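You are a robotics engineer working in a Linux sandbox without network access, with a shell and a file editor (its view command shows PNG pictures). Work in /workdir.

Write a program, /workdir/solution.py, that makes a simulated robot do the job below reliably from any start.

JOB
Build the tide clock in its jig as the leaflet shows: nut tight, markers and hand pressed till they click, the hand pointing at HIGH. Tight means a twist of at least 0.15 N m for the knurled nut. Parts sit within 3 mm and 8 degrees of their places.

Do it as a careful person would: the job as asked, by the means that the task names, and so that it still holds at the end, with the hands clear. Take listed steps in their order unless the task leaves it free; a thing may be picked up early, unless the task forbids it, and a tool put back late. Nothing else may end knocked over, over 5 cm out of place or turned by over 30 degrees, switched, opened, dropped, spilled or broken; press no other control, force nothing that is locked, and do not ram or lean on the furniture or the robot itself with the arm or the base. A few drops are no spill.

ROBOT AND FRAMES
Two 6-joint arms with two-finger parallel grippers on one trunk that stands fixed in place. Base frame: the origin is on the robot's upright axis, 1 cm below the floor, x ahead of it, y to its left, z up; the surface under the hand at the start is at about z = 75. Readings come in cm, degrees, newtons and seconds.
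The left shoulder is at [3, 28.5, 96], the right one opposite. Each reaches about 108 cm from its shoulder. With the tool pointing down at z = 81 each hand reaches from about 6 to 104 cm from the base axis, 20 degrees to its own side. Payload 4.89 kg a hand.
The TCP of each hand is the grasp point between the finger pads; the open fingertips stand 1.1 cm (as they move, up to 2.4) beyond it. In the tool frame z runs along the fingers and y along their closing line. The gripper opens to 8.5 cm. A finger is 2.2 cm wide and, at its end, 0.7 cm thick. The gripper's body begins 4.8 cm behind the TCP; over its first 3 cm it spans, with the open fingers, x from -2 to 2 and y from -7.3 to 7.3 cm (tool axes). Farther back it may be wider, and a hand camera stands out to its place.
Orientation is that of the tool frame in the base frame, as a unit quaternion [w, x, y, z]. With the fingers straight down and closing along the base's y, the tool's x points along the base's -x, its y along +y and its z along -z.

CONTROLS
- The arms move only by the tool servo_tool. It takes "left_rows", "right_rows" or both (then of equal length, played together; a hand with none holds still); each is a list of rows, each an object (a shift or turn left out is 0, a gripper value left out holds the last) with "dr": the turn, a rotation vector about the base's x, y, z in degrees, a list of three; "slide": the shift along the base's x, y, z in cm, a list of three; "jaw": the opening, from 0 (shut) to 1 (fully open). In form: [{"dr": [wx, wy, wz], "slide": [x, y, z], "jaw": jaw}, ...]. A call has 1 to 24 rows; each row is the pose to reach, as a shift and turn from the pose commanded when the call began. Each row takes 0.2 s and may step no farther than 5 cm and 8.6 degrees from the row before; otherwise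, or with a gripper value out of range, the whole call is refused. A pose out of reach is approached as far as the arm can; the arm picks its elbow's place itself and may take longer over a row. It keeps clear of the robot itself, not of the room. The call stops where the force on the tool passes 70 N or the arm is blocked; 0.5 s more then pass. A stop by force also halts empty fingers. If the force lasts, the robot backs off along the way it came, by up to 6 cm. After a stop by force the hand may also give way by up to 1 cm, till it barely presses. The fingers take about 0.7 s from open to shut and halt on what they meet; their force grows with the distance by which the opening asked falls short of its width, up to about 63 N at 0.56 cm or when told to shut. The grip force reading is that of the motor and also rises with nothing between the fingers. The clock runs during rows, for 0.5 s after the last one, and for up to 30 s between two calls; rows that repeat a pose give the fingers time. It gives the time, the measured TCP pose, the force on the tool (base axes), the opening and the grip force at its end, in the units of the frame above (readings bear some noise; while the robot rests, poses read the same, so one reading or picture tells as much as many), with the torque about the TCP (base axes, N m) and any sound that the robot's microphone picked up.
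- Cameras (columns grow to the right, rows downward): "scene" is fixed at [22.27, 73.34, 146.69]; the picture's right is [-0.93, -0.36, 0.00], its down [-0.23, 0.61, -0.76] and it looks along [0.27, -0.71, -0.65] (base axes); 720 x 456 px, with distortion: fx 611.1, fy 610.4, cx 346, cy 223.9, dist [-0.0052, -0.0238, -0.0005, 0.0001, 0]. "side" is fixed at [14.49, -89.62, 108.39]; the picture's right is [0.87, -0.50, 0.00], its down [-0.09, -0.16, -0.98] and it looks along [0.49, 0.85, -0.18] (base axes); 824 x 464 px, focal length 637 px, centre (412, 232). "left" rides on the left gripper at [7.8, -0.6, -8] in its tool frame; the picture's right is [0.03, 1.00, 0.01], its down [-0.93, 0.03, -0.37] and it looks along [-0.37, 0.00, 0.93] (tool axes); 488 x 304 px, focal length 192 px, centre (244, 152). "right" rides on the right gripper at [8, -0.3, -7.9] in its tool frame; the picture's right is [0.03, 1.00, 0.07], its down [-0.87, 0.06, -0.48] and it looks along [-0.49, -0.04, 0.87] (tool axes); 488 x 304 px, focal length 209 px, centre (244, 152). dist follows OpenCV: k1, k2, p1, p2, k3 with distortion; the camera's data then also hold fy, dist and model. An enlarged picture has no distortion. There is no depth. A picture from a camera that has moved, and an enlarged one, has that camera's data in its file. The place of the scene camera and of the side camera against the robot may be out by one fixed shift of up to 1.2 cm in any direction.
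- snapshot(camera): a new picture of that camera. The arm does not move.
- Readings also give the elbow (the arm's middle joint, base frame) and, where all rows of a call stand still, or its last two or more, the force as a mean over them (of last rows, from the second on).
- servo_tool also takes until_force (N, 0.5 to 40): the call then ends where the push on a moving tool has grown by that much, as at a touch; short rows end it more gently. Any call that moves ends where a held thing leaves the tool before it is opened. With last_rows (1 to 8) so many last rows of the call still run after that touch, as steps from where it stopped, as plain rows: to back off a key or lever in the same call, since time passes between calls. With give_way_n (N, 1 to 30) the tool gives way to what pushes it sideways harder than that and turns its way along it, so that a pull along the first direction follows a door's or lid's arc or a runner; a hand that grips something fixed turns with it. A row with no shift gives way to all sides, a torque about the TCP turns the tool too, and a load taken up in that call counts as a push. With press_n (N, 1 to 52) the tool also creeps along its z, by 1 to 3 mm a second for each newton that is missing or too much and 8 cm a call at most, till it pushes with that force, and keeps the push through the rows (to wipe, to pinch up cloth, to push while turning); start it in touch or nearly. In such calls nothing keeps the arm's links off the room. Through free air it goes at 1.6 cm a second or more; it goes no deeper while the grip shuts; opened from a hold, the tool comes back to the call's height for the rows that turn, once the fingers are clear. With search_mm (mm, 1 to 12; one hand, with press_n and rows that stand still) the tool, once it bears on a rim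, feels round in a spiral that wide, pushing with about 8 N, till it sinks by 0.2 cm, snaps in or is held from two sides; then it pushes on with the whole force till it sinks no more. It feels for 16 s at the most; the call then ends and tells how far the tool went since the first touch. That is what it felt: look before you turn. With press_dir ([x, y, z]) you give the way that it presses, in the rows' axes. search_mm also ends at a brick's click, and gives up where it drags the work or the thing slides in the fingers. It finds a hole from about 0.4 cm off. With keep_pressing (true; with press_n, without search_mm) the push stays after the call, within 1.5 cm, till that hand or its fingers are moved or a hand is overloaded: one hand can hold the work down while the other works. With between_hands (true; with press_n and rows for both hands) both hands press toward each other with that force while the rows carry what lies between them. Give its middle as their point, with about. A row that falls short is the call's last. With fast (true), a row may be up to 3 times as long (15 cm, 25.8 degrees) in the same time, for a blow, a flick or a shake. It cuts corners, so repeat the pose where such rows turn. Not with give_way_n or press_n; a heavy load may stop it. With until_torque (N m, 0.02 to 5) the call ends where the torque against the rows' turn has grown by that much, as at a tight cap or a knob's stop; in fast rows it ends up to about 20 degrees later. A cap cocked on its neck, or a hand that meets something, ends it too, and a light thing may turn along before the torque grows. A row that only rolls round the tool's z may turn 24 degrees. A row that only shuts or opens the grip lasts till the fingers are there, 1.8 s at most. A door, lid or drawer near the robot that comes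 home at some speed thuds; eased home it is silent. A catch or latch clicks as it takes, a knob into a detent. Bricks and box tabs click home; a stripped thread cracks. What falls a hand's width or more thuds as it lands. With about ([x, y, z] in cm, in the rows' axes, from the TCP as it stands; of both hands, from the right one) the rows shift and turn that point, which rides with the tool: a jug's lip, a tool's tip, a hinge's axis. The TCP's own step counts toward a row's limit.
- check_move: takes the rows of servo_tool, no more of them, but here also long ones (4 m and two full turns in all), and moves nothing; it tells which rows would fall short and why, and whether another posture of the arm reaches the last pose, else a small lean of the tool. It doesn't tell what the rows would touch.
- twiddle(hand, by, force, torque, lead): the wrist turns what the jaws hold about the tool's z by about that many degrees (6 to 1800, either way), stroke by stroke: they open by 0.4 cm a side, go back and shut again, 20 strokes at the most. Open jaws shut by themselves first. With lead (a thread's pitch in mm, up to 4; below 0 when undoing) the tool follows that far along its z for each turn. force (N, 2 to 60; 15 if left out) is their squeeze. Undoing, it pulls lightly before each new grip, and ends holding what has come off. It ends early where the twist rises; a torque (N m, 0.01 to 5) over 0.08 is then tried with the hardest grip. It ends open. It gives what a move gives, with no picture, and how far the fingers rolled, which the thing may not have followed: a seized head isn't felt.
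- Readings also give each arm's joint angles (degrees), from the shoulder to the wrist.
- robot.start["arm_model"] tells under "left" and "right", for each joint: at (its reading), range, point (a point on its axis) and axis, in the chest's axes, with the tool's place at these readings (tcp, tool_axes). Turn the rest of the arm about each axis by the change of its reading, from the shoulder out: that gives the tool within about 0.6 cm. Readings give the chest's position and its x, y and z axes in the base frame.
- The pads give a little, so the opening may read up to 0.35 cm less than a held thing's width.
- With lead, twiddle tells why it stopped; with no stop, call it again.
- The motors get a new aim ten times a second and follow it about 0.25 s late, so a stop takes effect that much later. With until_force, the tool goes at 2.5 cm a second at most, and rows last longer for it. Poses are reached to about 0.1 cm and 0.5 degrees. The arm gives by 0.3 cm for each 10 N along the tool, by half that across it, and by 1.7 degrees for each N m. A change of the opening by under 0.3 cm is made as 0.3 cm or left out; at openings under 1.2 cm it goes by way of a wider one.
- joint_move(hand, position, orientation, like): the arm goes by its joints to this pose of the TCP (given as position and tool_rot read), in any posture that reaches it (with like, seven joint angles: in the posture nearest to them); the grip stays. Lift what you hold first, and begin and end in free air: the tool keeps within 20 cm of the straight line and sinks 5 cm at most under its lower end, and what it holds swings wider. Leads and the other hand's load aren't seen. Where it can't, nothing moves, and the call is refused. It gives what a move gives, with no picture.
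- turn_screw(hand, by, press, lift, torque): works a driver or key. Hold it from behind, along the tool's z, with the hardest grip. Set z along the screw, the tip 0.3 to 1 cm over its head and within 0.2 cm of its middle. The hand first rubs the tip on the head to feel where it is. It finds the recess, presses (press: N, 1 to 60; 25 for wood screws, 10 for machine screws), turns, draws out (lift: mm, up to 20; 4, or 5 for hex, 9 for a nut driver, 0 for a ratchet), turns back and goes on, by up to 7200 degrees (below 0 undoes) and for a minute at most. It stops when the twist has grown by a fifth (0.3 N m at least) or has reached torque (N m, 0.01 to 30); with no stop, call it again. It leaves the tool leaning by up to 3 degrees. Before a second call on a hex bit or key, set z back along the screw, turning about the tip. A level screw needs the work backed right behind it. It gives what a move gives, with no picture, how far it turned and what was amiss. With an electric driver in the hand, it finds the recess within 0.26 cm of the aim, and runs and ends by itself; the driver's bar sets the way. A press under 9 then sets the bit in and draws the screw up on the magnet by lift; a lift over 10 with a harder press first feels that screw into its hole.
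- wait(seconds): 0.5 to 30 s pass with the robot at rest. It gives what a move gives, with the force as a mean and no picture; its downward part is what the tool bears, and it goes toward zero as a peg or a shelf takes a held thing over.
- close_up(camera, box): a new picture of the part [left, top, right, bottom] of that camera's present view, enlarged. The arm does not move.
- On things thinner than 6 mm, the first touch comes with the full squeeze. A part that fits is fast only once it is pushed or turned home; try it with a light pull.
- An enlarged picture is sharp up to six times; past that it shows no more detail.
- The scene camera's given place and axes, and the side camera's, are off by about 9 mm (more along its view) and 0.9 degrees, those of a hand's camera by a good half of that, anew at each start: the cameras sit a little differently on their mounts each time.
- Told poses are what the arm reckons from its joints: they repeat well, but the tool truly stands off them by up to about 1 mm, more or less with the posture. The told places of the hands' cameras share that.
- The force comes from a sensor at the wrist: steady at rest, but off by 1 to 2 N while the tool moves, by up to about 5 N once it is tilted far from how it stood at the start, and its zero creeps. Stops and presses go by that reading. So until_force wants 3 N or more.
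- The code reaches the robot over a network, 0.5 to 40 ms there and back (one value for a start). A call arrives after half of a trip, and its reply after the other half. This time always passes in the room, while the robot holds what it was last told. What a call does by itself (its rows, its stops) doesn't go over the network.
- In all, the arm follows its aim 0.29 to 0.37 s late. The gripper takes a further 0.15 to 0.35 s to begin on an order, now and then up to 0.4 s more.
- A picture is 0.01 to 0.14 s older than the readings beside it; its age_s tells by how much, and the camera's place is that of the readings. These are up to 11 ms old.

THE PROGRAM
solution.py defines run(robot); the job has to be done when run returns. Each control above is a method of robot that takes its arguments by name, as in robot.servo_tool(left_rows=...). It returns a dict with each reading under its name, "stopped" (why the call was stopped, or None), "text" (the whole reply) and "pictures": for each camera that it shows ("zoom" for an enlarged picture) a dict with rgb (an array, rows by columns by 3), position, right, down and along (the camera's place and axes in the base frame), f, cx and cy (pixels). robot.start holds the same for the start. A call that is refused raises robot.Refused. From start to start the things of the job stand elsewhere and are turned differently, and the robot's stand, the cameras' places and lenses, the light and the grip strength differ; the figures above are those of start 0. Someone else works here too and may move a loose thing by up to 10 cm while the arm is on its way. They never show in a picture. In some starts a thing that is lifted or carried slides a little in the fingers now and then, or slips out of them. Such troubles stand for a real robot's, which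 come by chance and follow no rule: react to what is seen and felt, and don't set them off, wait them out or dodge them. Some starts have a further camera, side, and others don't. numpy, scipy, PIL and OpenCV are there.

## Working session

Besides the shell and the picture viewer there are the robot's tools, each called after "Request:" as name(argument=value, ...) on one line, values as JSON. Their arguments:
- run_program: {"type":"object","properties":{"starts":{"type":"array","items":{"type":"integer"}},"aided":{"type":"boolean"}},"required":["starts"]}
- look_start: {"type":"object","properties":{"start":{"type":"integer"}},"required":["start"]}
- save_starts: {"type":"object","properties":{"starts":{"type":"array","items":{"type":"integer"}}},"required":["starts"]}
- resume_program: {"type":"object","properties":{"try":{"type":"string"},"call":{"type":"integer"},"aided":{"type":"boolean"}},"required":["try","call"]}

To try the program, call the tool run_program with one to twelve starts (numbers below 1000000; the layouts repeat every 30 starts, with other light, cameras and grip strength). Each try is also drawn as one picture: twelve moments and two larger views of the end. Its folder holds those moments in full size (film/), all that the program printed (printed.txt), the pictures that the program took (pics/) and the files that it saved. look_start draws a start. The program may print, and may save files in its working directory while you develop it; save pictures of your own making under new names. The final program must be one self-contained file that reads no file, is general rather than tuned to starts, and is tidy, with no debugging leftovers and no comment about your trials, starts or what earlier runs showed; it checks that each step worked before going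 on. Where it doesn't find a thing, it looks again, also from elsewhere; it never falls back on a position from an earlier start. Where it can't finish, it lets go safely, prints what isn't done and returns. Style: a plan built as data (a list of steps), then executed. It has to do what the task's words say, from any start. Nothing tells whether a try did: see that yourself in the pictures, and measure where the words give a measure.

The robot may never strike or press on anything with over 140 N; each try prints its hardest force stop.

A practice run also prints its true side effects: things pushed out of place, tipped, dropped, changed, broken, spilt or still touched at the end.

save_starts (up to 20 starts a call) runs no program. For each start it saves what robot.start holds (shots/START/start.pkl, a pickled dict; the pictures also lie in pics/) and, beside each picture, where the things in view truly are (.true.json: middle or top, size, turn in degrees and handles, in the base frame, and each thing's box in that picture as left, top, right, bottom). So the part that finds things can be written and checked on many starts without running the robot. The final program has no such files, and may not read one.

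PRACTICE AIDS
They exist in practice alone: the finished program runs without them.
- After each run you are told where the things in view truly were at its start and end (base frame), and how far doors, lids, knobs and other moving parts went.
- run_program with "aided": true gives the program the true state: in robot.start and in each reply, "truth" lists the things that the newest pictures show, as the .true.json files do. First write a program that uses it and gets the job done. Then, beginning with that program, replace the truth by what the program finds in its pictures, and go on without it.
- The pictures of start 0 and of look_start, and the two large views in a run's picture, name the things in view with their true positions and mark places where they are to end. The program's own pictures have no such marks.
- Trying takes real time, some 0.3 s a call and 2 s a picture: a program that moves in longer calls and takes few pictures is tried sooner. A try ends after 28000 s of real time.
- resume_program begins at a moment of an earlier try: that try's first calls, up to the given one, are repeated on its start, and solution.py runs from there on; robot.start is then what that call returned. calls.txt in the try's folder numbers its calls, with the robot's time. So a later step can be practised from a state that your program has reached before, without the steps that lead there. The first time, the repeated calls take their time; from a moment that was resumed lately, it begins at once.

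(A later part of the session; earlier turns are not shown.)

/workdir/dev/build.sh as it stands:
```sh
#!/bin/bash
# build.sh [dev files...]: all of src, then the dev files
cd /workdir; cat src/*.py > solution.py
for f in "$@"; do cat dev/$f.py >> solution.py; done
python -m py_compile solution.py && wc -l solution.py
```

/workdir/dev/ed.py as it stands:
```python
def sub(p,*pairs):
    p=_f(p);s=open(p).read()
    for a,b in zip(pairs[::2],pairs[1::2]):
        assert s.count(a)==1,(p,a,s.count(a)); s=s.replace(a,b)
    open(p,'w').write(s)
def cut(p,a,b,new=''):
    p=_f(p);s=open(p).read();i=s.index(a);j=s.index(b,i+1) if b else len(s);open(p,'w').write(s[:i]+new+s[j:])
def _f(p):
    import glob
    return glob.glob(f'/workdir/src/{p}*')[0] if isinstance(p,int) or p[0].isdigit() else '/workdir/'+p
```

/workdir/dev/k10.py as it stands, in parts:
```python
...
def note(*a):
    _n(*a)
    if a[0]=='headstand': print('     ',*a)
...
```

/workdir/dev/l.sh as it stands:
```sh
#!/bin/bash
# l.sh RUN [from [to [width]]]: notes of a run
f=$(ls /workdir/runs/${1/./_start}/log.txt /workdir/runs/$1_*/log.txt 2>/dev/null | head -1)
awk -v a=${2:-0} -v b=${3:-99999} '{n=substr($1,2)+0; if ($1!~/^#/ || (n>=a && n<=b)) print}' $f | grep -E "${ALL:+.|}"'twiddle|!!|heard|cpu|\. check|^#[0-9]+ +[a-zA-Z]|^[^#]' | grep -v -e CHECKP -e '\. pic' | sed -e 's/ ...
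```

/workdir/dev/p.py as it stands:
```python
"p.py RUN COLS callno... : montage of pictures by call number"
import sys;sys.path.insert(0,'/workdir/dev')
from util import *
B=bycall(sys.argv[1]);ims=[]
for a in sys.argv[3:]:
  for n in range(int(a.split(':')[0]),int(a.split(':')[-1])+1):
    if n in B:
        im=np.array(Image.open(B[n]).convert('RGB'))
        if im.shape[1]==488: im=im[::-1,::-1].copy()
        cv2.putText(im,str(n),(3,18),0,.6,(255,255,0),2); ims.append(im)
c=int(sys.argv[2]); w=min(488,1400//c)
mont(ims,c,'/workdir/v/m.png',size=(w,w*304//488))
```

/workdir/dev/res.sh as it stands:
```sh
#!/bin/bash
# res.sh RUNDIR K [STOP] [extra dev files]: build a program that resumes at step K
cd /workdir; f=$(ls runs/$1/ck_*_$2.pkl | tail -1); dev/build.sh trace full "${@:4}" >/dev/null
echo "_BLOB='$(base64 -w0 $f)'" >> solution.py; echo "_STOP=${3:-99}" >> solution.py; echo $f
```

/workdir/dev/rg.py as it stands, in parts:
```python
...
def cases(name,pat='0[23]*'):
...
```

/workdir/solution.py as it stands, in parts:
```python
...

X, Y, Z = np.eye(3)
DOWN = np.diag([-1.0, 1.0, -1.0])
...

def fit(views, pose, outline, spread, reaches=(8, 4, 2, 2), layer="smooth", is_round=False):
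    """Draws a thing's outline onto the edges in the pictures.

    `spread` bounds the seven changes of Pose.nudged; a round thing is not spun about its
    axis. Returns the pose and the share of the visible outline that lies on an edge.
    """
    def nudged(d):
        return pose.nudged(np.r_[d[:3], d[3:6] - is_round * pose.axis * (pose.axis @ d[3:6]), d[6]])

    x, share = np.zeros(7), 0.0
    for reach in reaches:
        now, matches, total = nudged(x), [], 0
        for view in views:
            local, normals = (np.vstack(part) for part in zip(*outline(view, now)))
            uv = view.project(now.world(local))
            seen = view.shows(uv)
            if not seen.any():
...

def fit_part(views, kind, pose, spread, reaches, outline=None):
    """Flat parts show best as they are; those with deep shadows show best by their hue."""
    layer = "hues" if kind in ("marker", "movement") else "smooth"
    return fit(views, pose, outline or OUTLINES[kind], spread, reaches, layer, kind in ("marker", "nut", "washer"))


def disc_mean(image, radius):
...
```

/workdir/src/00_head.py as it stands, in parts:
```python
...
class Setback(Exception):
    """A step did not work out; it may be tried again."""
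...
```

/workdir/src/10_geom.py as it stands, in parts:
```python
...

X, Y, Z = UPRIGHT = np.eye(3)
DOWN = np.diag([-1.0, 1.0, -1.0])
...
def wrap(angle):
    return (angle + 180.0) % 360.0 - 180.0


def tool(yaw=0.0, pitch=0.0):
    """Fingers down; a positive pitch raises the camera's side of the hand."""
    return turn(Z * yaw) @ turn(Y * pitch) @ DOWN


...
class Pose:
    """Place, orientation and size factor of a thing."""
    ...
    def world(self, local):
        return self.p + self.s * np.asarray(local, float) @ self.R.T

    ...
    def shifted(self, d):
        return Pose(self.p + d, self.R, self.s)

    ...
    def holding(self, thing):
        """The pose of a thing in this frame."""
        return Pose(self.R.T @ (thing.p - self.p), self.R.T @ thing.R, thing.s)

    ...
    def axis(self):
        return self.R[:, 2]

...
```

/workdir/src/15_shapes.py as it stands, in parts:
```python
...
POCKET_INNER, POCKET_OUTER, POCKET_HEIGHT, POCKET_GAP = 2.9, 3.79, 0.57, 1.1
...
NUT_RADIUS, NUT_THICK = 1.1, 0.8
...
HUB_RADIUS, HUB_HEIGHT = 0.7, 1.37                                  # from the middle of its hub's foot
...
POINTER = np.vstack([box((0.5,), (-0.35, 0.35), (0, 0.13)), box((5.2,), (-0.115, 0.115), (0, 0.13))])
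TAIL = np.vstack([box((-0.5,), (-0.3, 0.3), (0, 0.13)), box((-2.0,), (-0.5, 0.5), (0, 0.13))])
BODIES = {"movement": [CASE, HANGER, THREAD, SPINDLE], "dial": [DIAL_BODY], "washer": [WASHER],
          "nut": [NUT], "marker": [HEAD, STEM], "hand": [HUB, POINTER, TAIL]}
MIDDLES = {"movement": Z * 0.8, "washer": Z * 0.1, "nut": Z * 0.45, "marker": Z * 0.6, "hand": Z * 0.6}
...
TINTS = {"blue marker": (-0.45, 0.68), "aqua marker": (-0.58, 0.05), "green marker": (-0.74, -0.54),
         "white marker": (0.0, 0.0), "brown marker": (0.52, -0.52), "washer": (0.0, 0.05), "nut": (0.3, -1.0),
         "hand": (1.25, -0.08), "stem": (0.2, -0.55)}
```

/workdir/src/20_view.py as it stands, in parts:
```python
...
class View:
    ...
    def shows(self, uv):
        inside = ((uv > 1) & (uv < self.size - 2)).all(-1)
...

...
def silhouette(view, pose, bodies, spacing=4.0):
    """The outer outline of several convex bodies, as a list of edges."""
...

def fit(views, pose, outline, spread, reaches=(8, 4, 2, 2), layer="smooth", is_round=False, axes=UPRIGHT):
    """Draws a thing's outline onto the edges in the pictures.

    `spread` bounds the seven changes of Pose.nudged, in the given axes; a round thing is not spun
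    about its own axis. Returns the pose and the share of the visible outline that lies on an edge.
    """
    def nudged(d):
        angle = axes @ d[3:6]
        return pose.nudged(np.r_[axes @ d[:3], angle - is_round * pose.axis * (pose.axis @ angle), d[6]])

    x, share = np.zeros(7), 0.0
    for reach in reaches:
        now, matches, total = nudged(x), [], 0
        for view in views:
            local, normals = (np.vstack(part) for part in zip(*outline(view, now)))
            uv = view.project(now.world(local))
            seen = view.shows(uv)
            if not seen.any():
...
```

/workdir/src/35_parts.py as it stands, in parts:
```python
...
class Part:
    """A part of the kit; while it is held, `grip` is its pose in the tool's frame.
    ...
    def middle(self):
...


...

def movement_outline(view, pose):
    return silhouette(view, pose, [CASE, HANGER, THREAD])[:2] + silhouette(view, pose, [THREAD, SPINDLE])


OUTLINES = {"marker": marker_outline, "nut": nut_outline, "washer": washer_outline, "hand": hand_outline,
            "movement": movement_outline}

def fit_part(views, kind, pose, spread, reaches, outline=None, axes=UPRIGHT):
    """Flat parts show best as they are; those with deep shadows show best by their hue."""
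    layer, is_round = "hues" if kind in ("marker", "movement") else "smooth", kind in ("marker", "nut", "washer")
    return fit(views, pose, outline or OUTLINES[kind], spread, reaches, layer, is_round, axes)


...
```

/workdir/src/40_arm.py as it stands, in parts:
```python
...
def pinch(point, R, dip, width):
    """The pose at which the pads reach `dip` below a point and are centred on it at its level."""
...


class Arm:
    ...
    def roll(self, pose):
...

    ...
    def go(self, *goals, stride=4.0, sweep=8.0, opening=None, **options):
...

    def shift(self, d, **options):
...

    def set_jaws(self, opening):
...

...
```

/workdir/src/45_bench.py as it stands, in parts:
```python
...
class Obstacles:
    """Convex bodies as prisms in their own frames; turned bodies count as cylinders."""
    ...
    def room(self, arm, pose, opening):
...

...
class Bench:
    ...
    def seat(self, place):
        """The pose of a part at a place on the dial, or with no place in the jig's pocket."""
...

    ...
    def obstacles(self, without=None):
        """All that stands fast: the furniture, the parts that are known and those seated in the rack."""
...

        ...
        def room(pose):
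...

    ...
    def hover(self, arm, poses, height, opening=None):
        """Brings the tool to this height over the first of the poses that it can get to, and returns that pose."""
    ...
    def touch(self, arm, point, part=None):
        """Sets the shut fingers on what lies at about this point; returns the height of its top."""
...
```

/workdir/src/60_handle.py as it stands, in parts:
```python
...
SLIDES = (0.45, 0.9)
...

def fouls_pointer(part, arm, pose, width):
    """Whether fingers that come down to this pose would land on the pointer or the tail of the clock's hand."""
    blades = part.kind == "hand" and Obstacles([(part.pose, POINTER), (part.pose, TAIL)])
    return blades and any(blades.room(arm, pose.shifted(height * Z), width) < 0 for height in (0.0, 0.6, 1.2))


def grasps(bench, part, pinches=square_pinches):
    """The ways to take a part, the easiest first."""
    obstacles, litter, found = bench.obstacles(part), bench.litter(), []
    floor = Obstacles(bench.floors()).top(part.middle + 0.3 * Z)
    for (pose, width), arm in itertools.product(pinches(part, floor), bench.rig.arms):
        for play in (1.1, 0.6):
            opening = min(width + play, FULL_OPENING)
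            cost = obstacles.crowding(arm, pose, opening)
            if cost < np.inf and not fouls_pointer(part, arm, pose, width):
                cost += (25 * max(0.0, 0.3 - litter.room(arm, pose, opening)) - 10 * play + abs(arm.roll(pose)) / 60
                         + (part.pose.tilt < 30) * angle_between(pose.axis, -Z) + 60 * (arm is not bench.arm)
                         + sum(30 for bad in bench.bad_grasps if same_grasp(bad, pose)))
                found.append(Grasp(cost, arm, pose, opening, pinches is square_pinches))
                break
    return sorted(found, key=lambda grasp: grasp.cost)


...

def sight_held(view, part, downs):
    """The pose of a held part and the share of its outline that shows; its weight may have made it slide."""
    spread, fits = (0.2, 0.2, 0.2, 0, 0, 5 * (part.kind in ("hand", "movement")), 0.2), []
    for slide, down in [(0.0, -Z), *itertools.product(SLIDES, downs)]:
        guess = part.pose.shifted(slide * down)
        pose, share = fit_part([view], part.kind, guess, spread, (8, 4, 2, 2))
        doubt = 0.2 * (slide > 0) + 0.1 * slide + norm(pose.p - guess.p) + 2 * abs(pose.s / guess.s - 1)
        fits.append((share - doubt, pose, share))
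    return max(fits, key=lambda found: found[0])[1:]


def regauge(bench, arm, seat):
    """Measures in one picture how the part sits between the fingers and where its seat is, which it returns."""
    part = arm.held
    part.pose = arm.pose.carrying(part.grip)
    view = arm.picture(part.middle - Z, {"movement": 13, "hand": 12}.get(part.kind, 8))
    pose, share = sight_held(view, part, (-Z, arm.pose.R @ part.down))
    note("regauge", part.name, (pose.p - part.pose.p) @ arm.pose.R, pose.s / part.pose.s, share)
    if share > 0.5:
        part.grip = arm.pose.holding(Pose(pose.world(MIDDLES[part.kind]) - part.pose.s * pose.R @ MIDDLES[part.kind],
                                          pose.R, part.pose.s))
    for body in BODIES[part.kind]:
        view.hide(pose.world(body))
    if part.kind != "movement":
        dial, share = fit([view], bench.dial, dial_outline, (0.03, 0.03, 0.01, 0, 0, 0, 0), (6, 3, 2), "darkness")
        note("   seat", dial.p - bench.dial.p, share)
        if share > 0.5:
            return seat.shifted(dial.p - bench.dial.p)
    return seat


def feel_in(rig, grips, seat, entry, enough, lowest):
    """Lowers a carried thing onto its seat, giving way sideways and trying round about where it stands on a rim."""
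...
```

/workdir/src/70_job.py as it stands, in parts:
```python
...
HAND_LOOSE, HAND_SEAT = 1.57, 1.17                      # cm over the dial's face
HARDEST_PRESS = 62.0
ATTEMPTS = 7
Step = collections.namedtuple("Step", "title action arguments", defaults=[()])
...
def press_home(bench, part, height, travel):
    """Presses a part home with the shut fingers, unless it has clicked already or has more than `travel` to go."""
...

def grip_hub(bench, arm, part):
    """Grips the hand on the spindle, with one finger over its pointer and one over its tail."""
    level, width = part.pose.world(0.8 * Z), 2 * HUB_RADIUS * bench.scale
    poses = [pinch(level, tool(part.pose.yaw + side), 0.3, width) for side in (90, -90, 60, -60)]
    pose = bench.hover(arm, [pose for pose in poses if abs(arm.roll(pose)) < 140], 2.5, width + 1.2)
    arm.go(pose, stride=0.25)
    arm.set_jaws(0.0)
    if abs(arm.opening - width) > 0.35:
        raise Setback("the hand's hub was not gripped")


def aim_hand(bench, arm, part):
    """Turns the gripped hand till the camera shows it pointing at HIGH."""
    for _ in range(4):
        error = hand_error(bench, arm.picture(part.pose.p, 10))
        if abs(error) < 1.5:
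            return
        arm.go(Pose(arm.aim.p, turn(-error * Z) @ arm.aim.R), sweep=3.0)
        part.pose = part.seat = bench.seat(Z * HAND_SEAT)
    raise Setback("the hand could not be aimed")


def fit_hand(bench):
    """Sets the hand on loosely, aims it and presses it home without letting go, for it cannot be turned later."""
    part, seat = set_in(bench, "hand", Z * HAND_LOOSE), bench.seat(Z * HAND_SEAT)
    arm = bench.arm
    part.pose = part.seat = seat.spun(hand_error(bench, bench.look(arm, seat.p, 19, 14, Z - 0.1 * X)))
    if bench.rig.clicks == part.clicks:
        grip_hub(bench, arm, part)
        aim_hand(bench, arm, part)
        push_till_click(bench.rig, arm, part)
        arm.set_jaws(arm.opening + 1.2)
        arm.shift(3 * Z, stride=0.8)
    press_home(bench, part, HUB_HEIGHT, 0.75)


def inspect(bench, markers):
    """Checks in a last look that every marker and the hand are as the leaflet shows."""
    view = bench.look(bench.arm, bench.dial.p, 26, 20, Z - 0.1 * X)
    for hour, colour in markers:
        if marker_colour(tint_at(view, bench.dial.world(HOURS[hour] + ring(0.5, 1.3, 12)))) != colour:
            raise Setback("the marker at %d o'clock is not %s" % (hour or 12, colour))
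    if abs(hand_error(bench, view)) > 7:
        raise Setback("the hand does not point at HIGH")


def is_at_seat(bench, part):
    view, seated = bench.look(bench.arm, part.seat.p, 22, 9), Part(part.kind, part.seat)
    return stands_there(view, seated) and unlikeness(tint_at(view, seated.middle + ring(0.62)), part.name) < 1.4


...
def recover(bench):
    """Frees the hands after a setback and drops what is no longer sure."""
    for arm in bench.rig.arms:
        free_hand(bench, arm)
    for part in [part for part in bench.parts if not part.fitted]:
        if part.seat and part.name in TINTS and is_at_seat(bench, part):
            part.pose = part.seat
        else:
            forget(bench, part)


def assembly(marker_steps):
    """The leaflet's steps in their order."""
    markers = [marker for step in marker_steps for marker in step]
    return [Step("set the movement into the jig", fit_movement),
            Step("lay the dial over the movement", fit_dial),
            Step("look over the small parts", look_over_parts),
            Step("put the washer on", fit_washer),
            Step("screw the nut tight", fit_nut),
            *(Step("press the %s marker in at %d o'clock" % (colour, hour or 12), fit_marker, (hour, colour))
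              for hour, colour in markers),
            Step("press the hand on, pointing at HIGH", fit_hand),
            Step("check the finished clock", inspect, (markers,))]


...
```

```bash
cd /workdir/dev && grep -c "did not click" ../runs/0[23]*/log.txt | grep -v ":0"; python - <<'E'
from ed import *
sub(20,', is_round=False, axes=UPRIGHT):',', is_round=False):',
'''    `spread` bounds the seven changes of Pose.nudged, in the given axes; a round thing is not spun
    about its own axis. Returns the pose and the share of the visible outline that lies on an edge.
    """
    def nudged(d):
        angle = axes @ d[3:6]
        return pose.nudged(np.r_[axes @ d[:3], angle - is_round * pose.axis * (pose.axis @ angle), d[6]])
''','''    `spread` bounds the seven changes of Pose.nudged; a round thing is not spun about its
    axis. Returns the pose and the share of the visible outline that lies on an edge.
    """
    def nudged(d):
        return pose.nudged(np.r_[d[:3], d[3:6] - is_round * pose.axis * (pose.axis @ d[3:6]), d[6]])
''')
sub(10,'X, Y, Z = UPRIGHT = np.eye(3)','X, Y, Z = np.eye(3)')
sub(35,'''def fit_part(views, kind, pose, spread, reaches, outline=None, axes=UPRIGHT):
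    """Flat parts show best as they are; those with deep shadows show best by their hue."""
    layer, is_round = "hues" if kind in ("marker", "movement") else "smooth", kind in ("marker", "nut", "washer")
    return fit(views, pose, outline or OUTLINES[kind], spread, reaches, layer, is_round, axes)
''','''def fit_part(views, kind, pose, spread, reaches, outline=None):
    """Flat parts show best as they are; those with deep shadows show best by their hue."""
    layer = "hues" if kind in ("marker", "movement") else "smooth"
    is_round = kind in ("marker", "nut", "washer") or outline is hub_outline
    return fit(views, pose, outline or OUTLINES[kind], spread, reaches, layer, is_round)
''','''def movement_outline(view, pose):''','''def hub_outline(view, pose):
    return silhouette(view, pose, BODIES["hand"], 2.0)[:1]


def movement_outline(view, pose):''')
cut(60,'def sight_held','def regauge','''def sight_held(view, arm, part):
    """The pose of a held part and the share of its outline that shows.

    Its weight may have made it slide, though not across the fingers. Where a pointer droops, the hub tells the place.
    """
    spread, fits = (0.2, 0.2, 0.2, 0, 0, 5 * (part.kind in ("hand", "movement")), 0.2), []
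    slides = [(0.0, -Z), *itertools.product(SLIDES, (-Z, arm.pose.R @ part.down))]
    for (slide, down), outline in itertools.product(slides, (None, hub_outline)[:1 + (part.kind == "hand")]):
        guess = part.pose.shifted(slide * down)
        pose, share = fit_part([view], part.kind, guess, spread, (8, 4, 2, 2), outline)
        doubt = (0.2 * (slide > 0) + 0.1 * slide + norm(pose.p - guess.p) + 2 * abs(pose.s / guess.s - 1)
                 + 3 * max(0.0, abs((pose.p - guess.p) @ arm.pose.R[:, 1]) - 0.12) + 0.2 * bool(outline))
        fits.append((share - doubt, pose, share))
    return max(fits, key=lambda found: found[0])[1:]


''')
sub(60,'sight_held(view, part, (-Z, arm.pose.R @ part.down))','sight_held(view, arm, part)')
E
cat > n2.py <<'E'
from rg import *
import types
np.set_printoptions(precision=2)
O=[]
for run,n,v,T,part,f,sl in cases('hand','0[23][2-9]*'):
    part.down=Z
    p,s=sight_held(v,types.SimpleNamespace(pose=T),part)
    d=(p.world(MIDDLES["hand"])-part.middle)@T.R
    if norm(d)>.15 or s<.95 or run=='036_start78': print(run,n,sl,d,f'{p.s/part.pose.s:.2f} {s:.2f} y{wrap(p.yaw-part.pose.yaw):.1f}')
E
python n2.py; grep -h "regauge" ../runs/03[56]*/log.txt ../runs/029*/log.txt | grep -v hand | python -c "
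import sys,re,numpy as np,collections
D=collections.defaultdict(list)
for l in sys.stdin:
    m=re.search(r'(\w+) \[(.*?)\] (\S+) (\S+)',l);D[m[1]].append([*map(float,m[2].split()),float(m[3]),float(m[4])])
for k,v in D.items(): v=np.array(v);print(k,len(v),v.min(0),v.max(0),v.std(0).round(2))"
```

```text
../runs/029_start67/log.txt:1
../runs/033_start67/log.txt:3
../runs/036_start78/log.txt:4
022_start42 705 False [ 0.17 -0.06  0.15] 0.98 1.00 y-0.1
022_start49 615 False [0.04 0.02 0.5 ] 0.98 1.00 y-0.0
022_start50 671 False [0.12 0.02 0.1 ] 0.98 0.98 y-0.5
029_start69 621 False [-0.14 -0.03 -0.13] 1.01 1.00 y0.2
033_start67 1101 True [0.17 0.03 0.14] 0.98 1.00 y0.2
035_start69 846 True [-0.03 -0.02 -0.02] 1.01 0.64 y-1.2
035_start70 888 True [0.04 0.04 0.47] 1.00 0.97 y-1.8
036_start78 649 False [-0.06  0.01 -0.07] 1.03 1.00 y0.0
036_start78 698 False [-0.01  0.01 -0.01] 1.00 0.82 y0.9
036_start78 751 False [-0.07  0.06 -0.05] 0.99 0.93 y-0.2
036_start78 843 False [0.   0.02 0.  ] 1.00 0.98 y0.2
036_start78 909 False [0.01 0.02 0.02] 0.99 1.00 y-0.0
036_start78 994 False [0.01 0.03 0.02] 0.99 0.98 y0.2
036_start78 1077 False [-0.    0.02  0.  ] 0.99 0.98 y0.1
movement 26 [-0.13  -0.03  -0.1    0.962  0.758] [0.14  0.06  0.44  0.994 0.975] [0.05 0.02 0.09 0.01 0.06]
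washer 26 [-0.12  -0.07  -0.1    1.01   0.663] [0.06  0.03  0.05  1.096 0.92 ] [0.03 0.03 0.03 0.02 0.07]
nut 26 [-0.05  -0.06  -0.03   0.983  0.752] [0.06  0.06  0.44  1.028 0.935] [0.03 0.03 0.14 0.01 0.04]
marker 303 [-0.2   -0.09  -0.08   0.921  0.298] [0.35  0.1   0.84  1.134 1.   ] [0.05 0.03 0.1  0.02 0.09]
```

```bash
cd /workdir/dev && python - <<'E'
from ed import *
sub(60,'''            if cost < np.inf and not fouls_pointer(part, arm, pose, width):
''','''            if cost < np.inf and closes_freely(obstacles, part, arm, pose, width):
''')
cut(60,'def fouls_pointer','def grasps','''def closes_freely(obstacles, part, arm, pose, width):
    """Whether the fingers would catch nothing but the part, nor land on the pointer or tail of the clock's hand."""
    blades = part.kind == "hand" and Obstacles([(part.pose, POINTER), (part.pose, TAIL)])
    if blades and any(blades.room(arm, pose.shifted(height * Z), width) < 0 for height in (0.0, 0.6, 1.2)):
        return False
    return obstacles.room(arm, pose.shifted(0.25 * Z), width) > 0


''')
sub(70,'HARDEST_PRESS = 62.0','HARDEST_PRESS = 58.0',
'''        if part.seat and part.name in TINTS and is_at_seat(bench, part):
''','''        if part.seat and part.name in TINTS and is_at_seat(bench, part):
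''',
'''def is_at_seat(bench, part):
''','''def is_at_seat(bench, part):
    if part.kind in ("marker", "hand") and bench.rig.clicks > part.clicks:
        return True
''',
'''def grip_hub(bench, arm, part):
    """Grips the hand on the spindle, with one finger over its pointer and one over its tail."""
''','''def grip_hub(bench, arm, part, sides=(90, -90, 60, -60)):
    """Grips the hand on the spindle, by default with one finger over its pointer and one over its tail."""
''','for side in (90, -90, 60, -60)]','for side in sides]',
'''def aim_hand(''','''def release_hub(arm):
    arm.set_jaws(arm.opening + 1.2)
    arm.shift(3 * Z, stride=0.8)


def aim_hand(''',
'''        arm.set_jaws(arm.opening + 1.2)
        arm.shift(3 * Z, stride=0.8)
    press_home(bench, part, HUB_HEIGHT, 0.75)

''','''        release_hub(arm)
    press_home(bench, part, HUB_HEIGHT, 0.75)


def settle_clock(bench):
    """Feels whether the clock is right down in the jig; if it rides on the pins, it is centred by its hub."""
    arm, hand = bench.arm, bench.parts[-1]
    top = hand.pose.world(Z * HUB_HEIGHT)
    proud = bench.touch(arm, top, hand) - top[2]
    note("hub top", proud)
    arm.shift(3 * Z)
    if proud > 0.3:
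        for sides in ((0, 180, 30, -30), (90, -90, 60, -60)):
            grip_hub(bench, arm, Part("hand", hand.pose.shifted(proud * Z)), sides)
            release_hub(arm)
        raise Setback("the clock does not lie right down in the jig")

''','''            Step("check the finished clock", inspect, (markers,))]''','''            Step("check that the clock lies in the jig", settle_clock),
            Step("check the finished clock", inspect, (markers,))]''')
E
grep -h -A40 "STEP press the hand" ../runs/029*/log.txt ../runs/036*/log.txt | grep -E "proud|pressed" | paste -sd' '; cat > x5.py <<'E'

_restore=restore
def restore(robot,blob):
    d=_restore(robot,blob);b=d['bench'];b.arm=b.left;b.dial=b.left.dial
    for a in b.rig.arms: a.aim=a.pose
    p=Part('hand',b.seat(Z*HAND_SEAT));p.seat=p.pose;p.clicks=b.rig.clicks-1;b.parts.append(p)
    return d
E
./res.sh 036_start78 17 99 x5
```

```text
runs/036_start78/ck_631_17.pkl
```

Request:
resume_program(try="036_start78", call=734)

```text
start 78: the program ran to its end; ended at 1352 s after 131 calls; force stops 0; side effects: none; picture: runs/037_start78/film.png
truly, at the start (base frame, cm): clock movement middle [44.5, 27.7, 76.1], turned 176.0 degrees; tide dial middle [61.8, 37.4, 78.5], turned 172.0 degrees; dial washer middle [57.3, -1.9, 75.2], turned -22.0 degrees; sea glass marker middle [66.7, -6.9, 75.4], turned 150.0 degrees; sea glass marker middle [61.7, -10.7, 75.4], turned 32.0 degrees; sea glass marker middle [66.5, -22.2, 74.5], turned 31.0 degrees; sea glass marker middle [57.2, -23.9, 74.5], turned 132.0 degrees; sea glass marker middle [79.4, -11.5, 74.5], turned 2.0 degrees; sea glass marker middle [62.2, -6.4, 75.4], turned -179.0 degrees; sea glass marker middle [67.2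, -2.6, 75.4], turned 29.0 degrees; sea glass marker middle [66.2, -11.2, 75.4], turned 23.0 degrees; sea glass marker middle [68.5, 2.3, 74.5], turned 43.0 degrees; sea glass marker middle [71.2, -7.4, 75.4], turned -11.0 degrees; sea glass marker middle [46.2, 13.2, 74.5], turned 105.0 degrees; sea glass marker middle [73.3, -23.1, 74.5], turned 32.0 degrees; knurled nut middle [49.4, 3.9, 74.1], turned 87.0 degrees
truly, at the end (base frame, cm): clock movement middle [62.9, 14.0, 77.8], turned -87.0 degrees; tide dial middle [61.8, 13.9, 77.5], turned -87.0 degrees; dial washer middle [61.7, 13.8, 78.2], turned -6.0 degrees; sea glass marker middle [68.6, 14.1, 78.4], turned 138.0 degrees; sea glass marker middle [56.0, 10.2, 78.0], turned 21.0 degrees; sea glass marker middle [58.6, 7.8, 77.9], turned 152.0 degrees; sea glass marker middle [61.5, 20.6, 78.7], turned 140.0 degrees; sea glass marker middle [65.4, 8.1, 78.0], turned -148.0 degrees; sea glass marker middle [67.8, 10.7, 78.2], turned -131.0 degrees; sea glass marker middle [55.0, 13.5, 78.2], turned 48.0 degrees; sea glass marker middle [55.7, 17.0, 78.4], turned -35.0 degrees; sea glass marker middle [67.5, 17.5, 78.6], turned 152.0 degrees; sea glass marker middle [62.1, 7.0, 77.9], turned 7.0 degrees; sea glass marker middle [64.9, 19.9, 78.7], turned -71.0 degrees; sea glass marker middle [58.1, 19.6, 78.6], turned -131.0 degrees; knurled nut middle [61.7, 13.8, 78.8], turned 126.0 degrees
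check that the clock lies in the jig: the clock does not lie right down in the jig
check that the clock lies in the jig: the clock does not lie right down in the jig
check that the clock lies in the jig: the clock does not lie right down in the jig
check that the clock lies in the jig: the clock does not lie right down in the jig
check that the clock lies in the jig: the clock does not lie right down in the jig
check that the clock lies in the jig: the clock does not lie right down in the jig
check that the clock lies in the jig: the clock does not lie right down in the jig
tback("could not " + step.title)
<run_path>.Setback: could not check that the clock lies in the jig
```

```bash
cd /workdir && ALL=1 dev/l.sh 037.78 0 668 130 | head -36; grep -h "proud\|pressed" runs/029_start6[0-4]/log.txt | tail -4; grep -h -A45 "STEP press the hand" runs/036_start7[1-4]/log.txt | grep -E "snap" | cut -c1-120;  python dev/p.py 036.78 2 660 698 724 ; python -c "
from PIL import Image;import glob
a=Image.open('v/m.png');f=sorted(glob.glob('runs/037_start78/film/*'));print(f)"
```

```text
#631 STEP press the hand on, pointing at HIGH
#633 . t1144.5 L[61.1 18.87 88.88] F[-0.5 -0.4 1.2] T[ 0.11 -0.03 0.02] w8.51 g0.1 
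#634 hand <[-0.06 0.33 0. ] yaw2.6 tilt0.0> 0.912
#634 STEP check that the clock lies in the jig
#636 . t1146.7 L[61.76 13.74 84.7 ] F[0.6 0.8 1.1] T[-0.13 0.12 0. ] w0.0 g34.7 
#637 . t1149.3 {'until_force': 4} L[61.75 13.8 83.03] F[0. 0.5 1.5] T[-0.08 0.06 -0.01] w0.0 g34.5 {'stopped': 'stopped in row 10 
#637 hub top 0.508
#638 . t1150.4 L[61.76 13.79 86.03] F[0.2 0.6 0.7] T[-0.1 0.05 -0.02] w0.0 g34.9 
#640 . t1153.5 L[61.7 13.76 84.71] F[-0.1 0.2 0.4] T[-0.05 0. -0.01] w2.6 g0.0 
#641 . t1156.5 L[61.67 13.76 82.18] F[0.6 0.5 1. ] T[-0.1 0.09 -0.01] w2.6 g0.1 
#642 . t1157.9 L[61.66 13.76 82.17] F[0. 0.6 0.7] T[-0.16 0.06 -0.01] w1.36 g42.8 
#643 . t1159.2 L[61.66 13.75 82.17] F[1. 0.8 0.8] T[-0.13 0.18 0. ] w2.53 g0.1 
#644 . t1160.8 L[61.7 13.76 85.16] F[0.7 0. 0.3] T[-0.02 0.13 -0.01] w2.53 g0.1 
#646 . t1164.1 L[61.7 13.74 84.63] F[-0.1 0.6 0.4] T[-0.08 0. 0.01] w2.53 g0.0 
#647 . t1167.0 L[61.71 13.72 82.19] F[-0.1 0.1 0.6] T[-0.04 -0.02 0. ] w2.53 g0.0 
#648 . t1168.4 L[61.71 13.72 82.19] F[-0.1 0.4 0.8] T[-0.12 0.01 0. ] w1.36 g42.9 
#649 . t1169.8 L[61.7 13.72 82.19] F[0.1 0.3 0.6] T[-0.07 0.02 0. ] w2.53 g0.0 
#650 . t1171.5 L[61.7 13.75 85.24] F[0.3 0.7 0.9] T[-0.12 0.04 0. ] w2.53 g0.1 
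#650 SETBACK check that the clock lies in the jig Setback('the clock does not lie right down in the jig') settle_clock
#651 . t1172.7 L[61.7 13.75 85.24] F[0.1 0.3 0.7] T[-0.08 0.01 0. ] w3.12 g0.1 
#652 . t1174.5 L[61.68 13.76 89.18] F[0.2 0.4 0.2] T[-0.09 0.06 -0.02] w3.12 g0.0 
#654 . t1175.9 L[61.78 13.75 84.73] F[-0.1 0.8 0.4] T[-0.14 0.01 0. ] w0.0 g31.3 
#655 . t1178.7 {'until_force': 4} L[61.79 13.72 82.95] F[0.2 0.2 2. ] T[-0.08 0.07 -0.01] w0.0 g33.2 {'stopped': 'stopped in row 1
#655 hub top 0.425
#656 . t1179.8 L[61.8 13.7 85.93] F[0.7 0.2 0.5] T[-0.05 0.12 -0.01] w0.0 g31.2 
#658 . t1182.9 L[61.72 13.79 84.56] F[0.3 0.3 1.2] T[-0.08 0.06 -0.02] w2.6 g0.0 
#659 . t1185.7 L[61.73 13.76 82.17] F[0.7 0.8 1. ] T[-0.14 0.12 -0.01] w2.6 g0.0 
#660 . t1187.1 L[61.73 13.75 82.08] F[-0.4 0.5 1.1] T[-0.06 0.07 -0.01] w1.36 g43.2 
#661 . t1188.4 L[61.73 13.75 82.08] F[0.2 0.2 1. ] T[-0.06 0.05 -0.01] w2.53 g0.0 
#662 . t1190.0 L[61.72 13.78 85.13] F[ 0. 0.9 -0.1] T[-0.15 0.02 -0.01] w2.53 g0.0 
#664 . t1193.3 L[61.73 13.76 84.61] F[0.3 0.7 1.1] T[-0.12 0.07 -0.02] w2.53 g0.1 
#665 . t1196.3 L[61.75 13.78 82.08] F[ 0.5 -0.4 1.4] T[ 0. 0.11 -0.02] w2.53 g0.0 
#666 . t1197.6 L[61.74 13.77 82.09] F[ 0. -0.5 1.6] T[ 0. 0.09 -0.01] w1.36 g41.9 
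#667 . t1198.8 L[61.74 13.77 82.09] F[0.2 0. 1.5] T[-0.04 0.07 -0.02] w2.53 g0.0 
#668 . t1200.4 L[61.68 13.75 85.13] F[ 0.7 -0.1 0.6] T[-0.02 0.13 -0.02] w2.53 g0.0 
#668 SETBACK check that the clock lies in the jig Setback('the clock does not lie right down in the jig') settle_clock
#580 proud 0.075
#584 pressed -0.066
#628 proud 0.084
#632 pressed -0.055
#631   . t1021.7   L[54.05 17.12 83.04] F[-4.2  2.2 22. ] T[0.03 0.22 0.  ] w1.41 g42.6 {'heard': 'snap'}
#698   . t1130.8   R[50.24  5.22 81.8 ] F[-2.9 -2.2  5.7] T[ 0.12 -0.16  0.01] w1.28 g71.1 {'heard': 'snap'}
#736   . t1149.0   L[47.75  8.06 81.68] F[-3.3  1.5 11.9] T[-0.03  0.09  0.03] w1.34 g77.6 {'heard': 'snap'}
#675   . t1090.0   L[56.27  9.59 81.81] F[-0.5  0.5  4.4] T[0.02 0.07 0.01] w1.36 g84.9 {'heard': 'snap'}
['runs/037_start78/film/00_0s.png', 'runs/037_start78/film/01_42s.png', 'runs/037_start78/film/02_83s.png', 'runs/037_start78/film/03_122s.png', 'runs/037_start78/film/04_177s.png', 'runs/037_start78/film/05_247s.png', 'runs/037_start78/film/06_428s.png', 'runs/037_start78/film/07_590s.png', 'runs/037_start78/film/08_811s.png', 'runs/037_start78/film/09_999s.png', 'runs/037_start78/film/10_1168s.png', 'runs/037_start78/film/11_1352s.png']
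```

View /workdir/v/m.png

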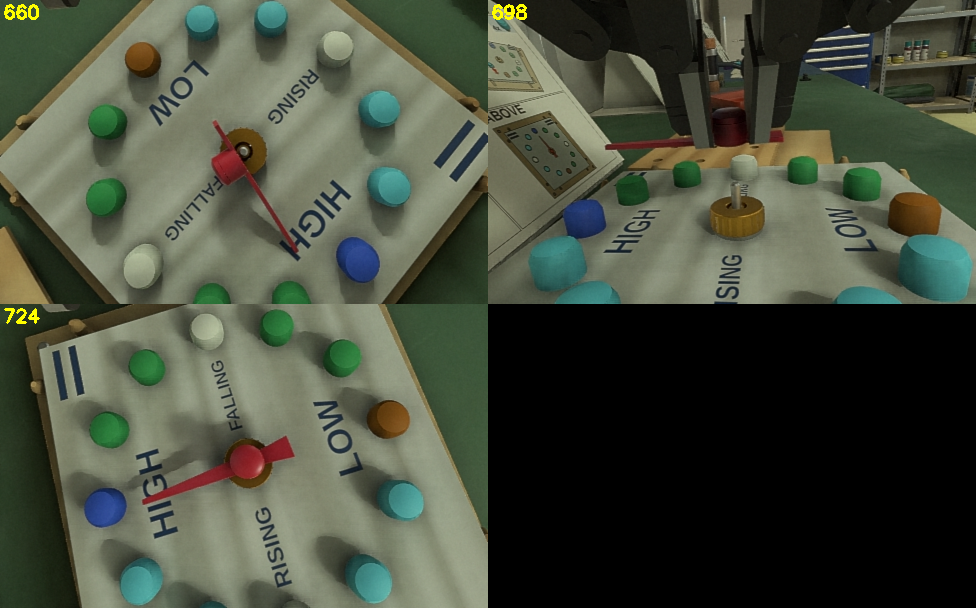

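```bash
cd /workdir/dev && python - <<'E'
from ed import *
cut(70,'def grip_hub','def aim_hand','''def grip_on_spindle(bench, arm, middle, radius, sides):
    """Grips the round part whose middle has this pose, with the tool turned from it by one of these angles."""
    width = 2 * radius * bench.scale
    poses = [pinch(middle.p, tool(middle.yaw + side), 0.3, width) for side in sides]
    pose = bench.hover(arm, [pose for pose in poses if abs(arm.roll(pose)) < 140], 2.8, width + 1.2)
    arm.go(pose, stride=0.25)
    arm.set_jaws(0.0)
    if abs(arm.opening - width) > 0.35:
        raise Setback("the part on the spindle was not gripped")


def leave_spindle(arm):
    arm.set_jaws(arm.opening + 1.2)
    arm.shift(3 * Z, stride=0.8)


''')
sub(70,'''        grip_hub(bench, arm, part)
        aim_hand''','''        grip_on_spindle(bench, arm, part.pose.shifted(0.8 * bench.scale * Z), HUB_RADIUS, (90, -90, 60, -60))
        aim_hand''','''        release_hub(arm)
    press_home''','''        leave_spindle(arm)
    press_home''')
cut(70,'def settle_clock','def inspect','''def settle_clock(bench):
    """Feels whether the clock is right down in the jig; if not, it is set in anew by its nut."""
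    arm, hand = bench.arm, bench.parts[-1]
    top = hand.pose.world(Z * HUB_HEIGHT)
    proud = bench.touch(arm, top, hand) - top[2]
    note("hub top", proud)
    arm.shift(3 * Z)
    if proud > 0.27:
        raised = bench.dial.shifted(proud * Z)
        grip_on_spindle(bench, arm, raised.shifted(0.66 * Z), NUT_RADIUS, (0, 180))
        feel_in(bench.rig, {arm: arm.pose.holding(raised)}, bench.dial, POCKET_HEIGHT, 0.1, -0.25)
        leave_spindle(arm)
        raise Setback("the clock does not lie right down in the jig")


''')
E
./res.sh 036_start78 17 99 x5
```

```text
runs/036_start78/ck_631_17.pkl
```

Request:
resume_program(try="036_start78", call=734)

```text
start 78: the program ran to its end; ended at 1191 s after 35 calls; force stops 0; side effects: none; picture: runs/038_start78/film.png
truly, at the start (base frame, cm): clock movement middle [44.5, 27.7, 76.1], turned 176.0 degrees; tide dial middle [61.8, 37.4, 78.5], turned 172.0 degrees; dial washer middle [57.3, -1.9, 75.2], turned -22.0 degrees; sea glass marker middle [66.7, -6.9, 75.4], turned 150.0 degrees; sea glass marker middle [61.7, -10.7, 75.4], turned 32.0 degrees; sea glass marker middle [66.5, -22.2, 74.5], turned 31.0 degrees; sea glass marker middle [57.2, -23.9, 74.5], turned 132.0 degrees; sea glass marker middle [79.4, -11.5, 74.5], turned 2.0 degrees; sea glass marker middle [62.2, -6.4, 75.4], turned -179.0 degrees; sea glass marker middle [67.2, -2.6, 75.4], turned 29.0 degrees; sea glass marker middle [66.2, -11.2, 75.4], turned 23.0 degrees; sea glass marker middle [68.5, 2.3, 74.5], turned 43.0 degrees; sea glass marker middle [71.2, -7.4, 75.4], turned -11.0 degrees; sea glass marker middle [46.2, 13.2, 74.5], turned 105.0 degrees; sea glass marker middle [73.3, -23.1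, 74.5], turned 32.0 degrees; knurled nut middle [49.4, 3.9, 74.1], turned 87.0 degrees
truly, at the end (base frame, cm): tide dial middle [61.7, 13.7, 77.0], turned -88.0 degrees; sea glass marker middle [68.5, 14.0, 77.8], turned 137.0 degrees; sea glass marker middle [56.0, 10.1, 77.8], turned 20.0 degrees; sea glass marker middle [58.5, 7.7, 77.8], turned 152.0 degrees; sea glass marker middle [61.4, 20.5, 77.8], turned 140.0 degrees; sea glass marker middle [65.4, 8.0, 77.8], turned -148.0 degrees; sea glass marker middle [67.8, 10.6, 77.8], turned -131.0 degrees; sea glass marker middle [54.9, 13.4, 77.8], turned 47.0 degrees; sea glass marker middle [55.7, 16.9, 77.8], turned -35.0 degrees; sea glass marker middle [67.5, 17.4, 77.8], turned 152.0 degrees; sea glass marker middle [62.0, 6.9, 77.8], turned 7.0 degrees; sea glass marker middle [64.9, 19.8, 77.8], turned -72.0 degrees; sea glass marker middle [58.1, 19.5, 77.8], turned -131.0 degrees; knurled nut middle [61.7, 13.8, 78.3], turned 125.0 degrees; clock hand middle [63.3, 13.9, 79.4], turned -84.0 degrees
check that the clock lies in the jig: the clock does not lie right down in the jig
DONE
```

```bash
cd /workdir && ALL=1 dev/l.sh 038.78 0 690 130 | head -50
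```

```text
#631 STEP press the hand on, pointing at HIGH
#633 . t1144.5 L[61.15 18.9 88.88] F[-0.2 -0.6 1.2] T[0.11 0.02 0. ] w8.51 g0.1 
#634 hand <[-0.07 0.32 0. ] yaw2.6 tilt0.0> 0.912
#634 STEP check that the clock lies in the jig
#636 . t1146.7 L[61.69 13.75 84.77] F[0.4 0.7 0.8] T[-0.13 0.07 -0.02] w0.0 g34.7 
#637 . t1149.5 {'until_force': 4} L[61.77 13.78 83.03] F[0.2 0. 1.2] T[ 0. 0.06 -0.01] w0.0 g34.5 {'stopped': 'stopped in row 11 (
#637 hub top 0.509
#638 . t1150.5 L[61.76 13.78 86. ] F[0.6 0.4 0.6] T[-0.09 0.12 -0.02] w0.0 g34.9 
#640 . t1153.6 L[61.74 13.77 83.69] F[-0.1 0.3 0.7] T[-0.08 0. -0.02] w3.41 g0.0 
#641 . t1156.8 L[61.71 13.74 80.85] F[0.5 0.1 1.1] T[-0.02 0.08 -0.01] w3.41 g0.0 
#642 . t1158.2 L[61.71 13.75 80.88] F[0.4 0.9 1.5] T[-0.05 0.05 0. ] w2.11 g42.8 
#643 . t1159.7 L[61.71 13.75 81.19] F[ 0.2 0.5 -3.5] T[-0.12 0.05 0. ] w2.11 g42.5 
#644 . t1161.3 L[61.72 13.76 80.86] F[-1.9 1.1 7.2] T[-0.08 0.04 -0.04] w2.11 g42.3 
#645 . t1162.4 L[61.71 13.77 80.86] F[1.1 0.8 6.7] T[-0.17 -0.04 -0.02] w2.11 g43.4 
#645 felt [0. 0. 0.] [-0.04 0.01 0. ] 0.489 0.220 [ 0.9 0.3 10.2]
#646 . t1163.6 L[61.67 13.74 81.34] F[ 0.5 -0.1 -4.1] T[-0.03 0.06 0. ] w2.11 g43.3 
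#647 . t1164.8 L[61.9 13.78 81.12] F[-0.2 0.7 -2.8] T[-0.09 0.12 -0.04] w2.11 g42.9 
#648 . t1166.5 L[61.81 13.72 80.85] F[-5. -0.2 7.1] T[-0.1 0.13 0.01] w2.11 g42.8 
#649 . t1167.5 L[61.8 13.72 80.84] F[-2.9 1.3 6.5] T[-0.14 0.14 0.02] w2.11 g42.6 
#650 . t1168.6 L[61.8 13.72 80.83] F[-3.1 0.8 6.4] T[-0.08 0.11 0.03] w2.11 g42.8 
#651 . t1169.6 L[61.72 13.69 80.74] F[ 1.8 -2.3 2.4] T[-0.22 0.16 0.1 ] w2.11 g43.1 
#652 . t1170.8 L[61.72 13.76 80.34] F[-0.4 3.1 3.9] T[-0.36 0.04 0.03] w2.11 g42.9 
#653 . t1171.9 L[61.72 13.76 80.33] F[-1.7 1.3 5.9] T[-0.35 0.04 0.03] w2.11 g42.5 
#653 felt [0.22 0. 0. ] [ 0.05 -0.02 0. ] -0.041 -0.250 [-1.5 0.6 8.7]
#654 . t1173.7 L[61.72 13.77 80.33] F[0. 0.3 0.5] T[-0.08 0.03 -0.01] w3.32 g0.1 
#655 . t1175.4 L[61.68 13.77 83.11] F[0.3 0.5 0.5] T[-0.09 0.06 -0.02] w3.32 g0.0 
#655 SETBACK check that the clock lies in the jig Setback('the clock does not lie right down in the jig') settle_clock
#656 . t1176.6 L[61.68 13.77 83.11] F[0.3 0.3 0.3] T[-0.08 0.06 -0.02] w3.92 g0.0 
#657 . t1178.5 L[61.74 13.74 87.1 ] F[ 0.3 -0.2 0.7] T[-0.02 0.05 -0.02] w3.92 g0.1 
#659 . t1180.2 L[61.74 13.73 84.73] F[0.1 0.8 0.4] T[-0.14 0.05 0.01] w0.0 g33.5 
#660 . t1183.6 {'until_force': 4} L[61.74 13.73 82.44] F[-0.4 0.5 2.9] T[-0.1 0. -0.01] w0.0 g32.7 {'stopped': 'stopped in row 15 
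#660 hub top -0.087
#661 . t1184.7 L[61.73 13.73 85.41] F[0.6 0.4 0.7] T[-0.09 0.09 0. ] w0.0 g32.5 
#661 STEP check the finished clock
#663 . t1186.2 L[63.83 13.49 95.41] F[0.1 0.6 0.5] T[-0.11 0.02 0. ] w8.51 g0.1 
#664 hand <[-0.01 -0.01 0. ] yaw2.2 tilt0.0> 1.000
#664 DONE
#666 . t1190.5 L[ 39.94 70.07 114.04] F[ 0.1 -0.2 0.2] T[ 0.01 0.02 -0.02] w8.51 g0.1 
```

```bash
cd /workdir; ls; wc -l src/*; cat dev/build.sh; cat dev/final.py; ls runs | tail -5
```

```text
__pycache__
dev
pics
runs
shots
solution.py
src
src_bak029
start0
v
    22 src/00_head.py
   116 src/10_geom.py
    71 src/15_shapes.py
   261 src/20_view.py
   213 src/30_find.py
   225 src/35_parts.py
   211 src/40_arm.py
   183 src/45_bench.py
   302 src/50_survey.py
   329 src/60_handle.py
   168 src/65_dial.py
   271 src/70_job.py
    22 src/80_run.py
  2394 total
#!/bin/bash
# build.sh [dev files...]: all of src, then the dev files
cd /workdir; cat src/*.py > solution.py
for f in "$@"; do cat dev/$f.py >> solution.py; done
python -m py_compile solution.py && wc -l solution.py
"""Builds solution.py from src without the note() statements, and lints it."""
import ast,glob,re,collections,builtins
src=''.join(open(f).read() for f in sorted(glob.glob('/workdir/src/*.py')))
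drop=set()
for n in ast.walk(ast.parse(src)):
    if isinstance(n,ast.Expr) and isinstance(n.value,ast.Call) and getattr(n.value.func,'id','')=='note': drop|=set(range(n.lineno,n.end_lineno+1))
out=''.join(l for i,l in enumerate(src.splitlines(True),1) if i not in drop)
open('/workdir/solution.py','w').write(out)
t=ast.parse(out)
for i,l in enumerate(out.split('\n'),1):
    if len(l)>120 or l!=l.rstrip(): print('long/trailing',i)
words=collections.Counter(re.findall(r'[A-Za-z_]\w*',out))
defined=set(dir(builtins))
for n in ast.walk(t):
    if isinstance(n,(ast.FunctionDef,ast.ClassDef)):
        defined.add(n.name)
        if words[n.name]<2 and n.name!='run': print('unused def',n.name)
    if isinstance(n,ast.Name) and isinstance(n.ctx,ast.Store): defined.add(n.id)
    if isinstance(n,ast.arg): defined.add(n.arg)
    if isinstance(n,ast.alias): defined.add(n.asname or n.name)
    if isinstance(n,ast.ExceptHandler): defined.add(n.name)
    if isinstance(n,ast.FunctionDef):
        st={m.id for m in ast.walk(n) if isinstance(m,ast.Name) and isinstance(m.ctx,ast.Store)}|{a.arg for a in n.args.args}
        ld={m.id for m in ast.walk(n) if isinstance(m,ast.Name) and isinstance(m.ctx,ast.Load)}
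        if st-ld-{'_','self'}: print('unused local',n.name,st-ld-{'_','self'})
loads={m.id for m in ast.walk(t) if isinstance(m,ast.Name) and isinstance(m.ctx,ast.Load)}
attrs={m.attr for m in ast.walk(t) if isinstance(m,ast.Attribute) and isinstance(m.ctx,ast.Load)}
print('undefined',loads-defined)
for n in t.body:
    if isinstance(n,ast.Assign): print(*[f'unused const {m.id}\n' for g in n.targets for m in ast.walk(g) if isinstance(m,ast.Name) and m.id not in loads],end='')
    if isinstance(n,ast.FunctionDef) and n.name not in loads: print('unused',n.name)
    if isinstance(n,ast.ClassDef): print(*[f'unused method {m.name}\n' for m in n.body if isinstance(m,ast.FunctionDef) and m.name not in attrs and m.name[0]!='_'],end='')
print({m.attr for m in ast.walk(t) if isinstance(m,ast.Attribute) and isinstance(m.ctx,ast.Store)}-attrs, out.count('\n'),'lines')
036_start80
036_start81
036_start82
037_start78
038_start78
```

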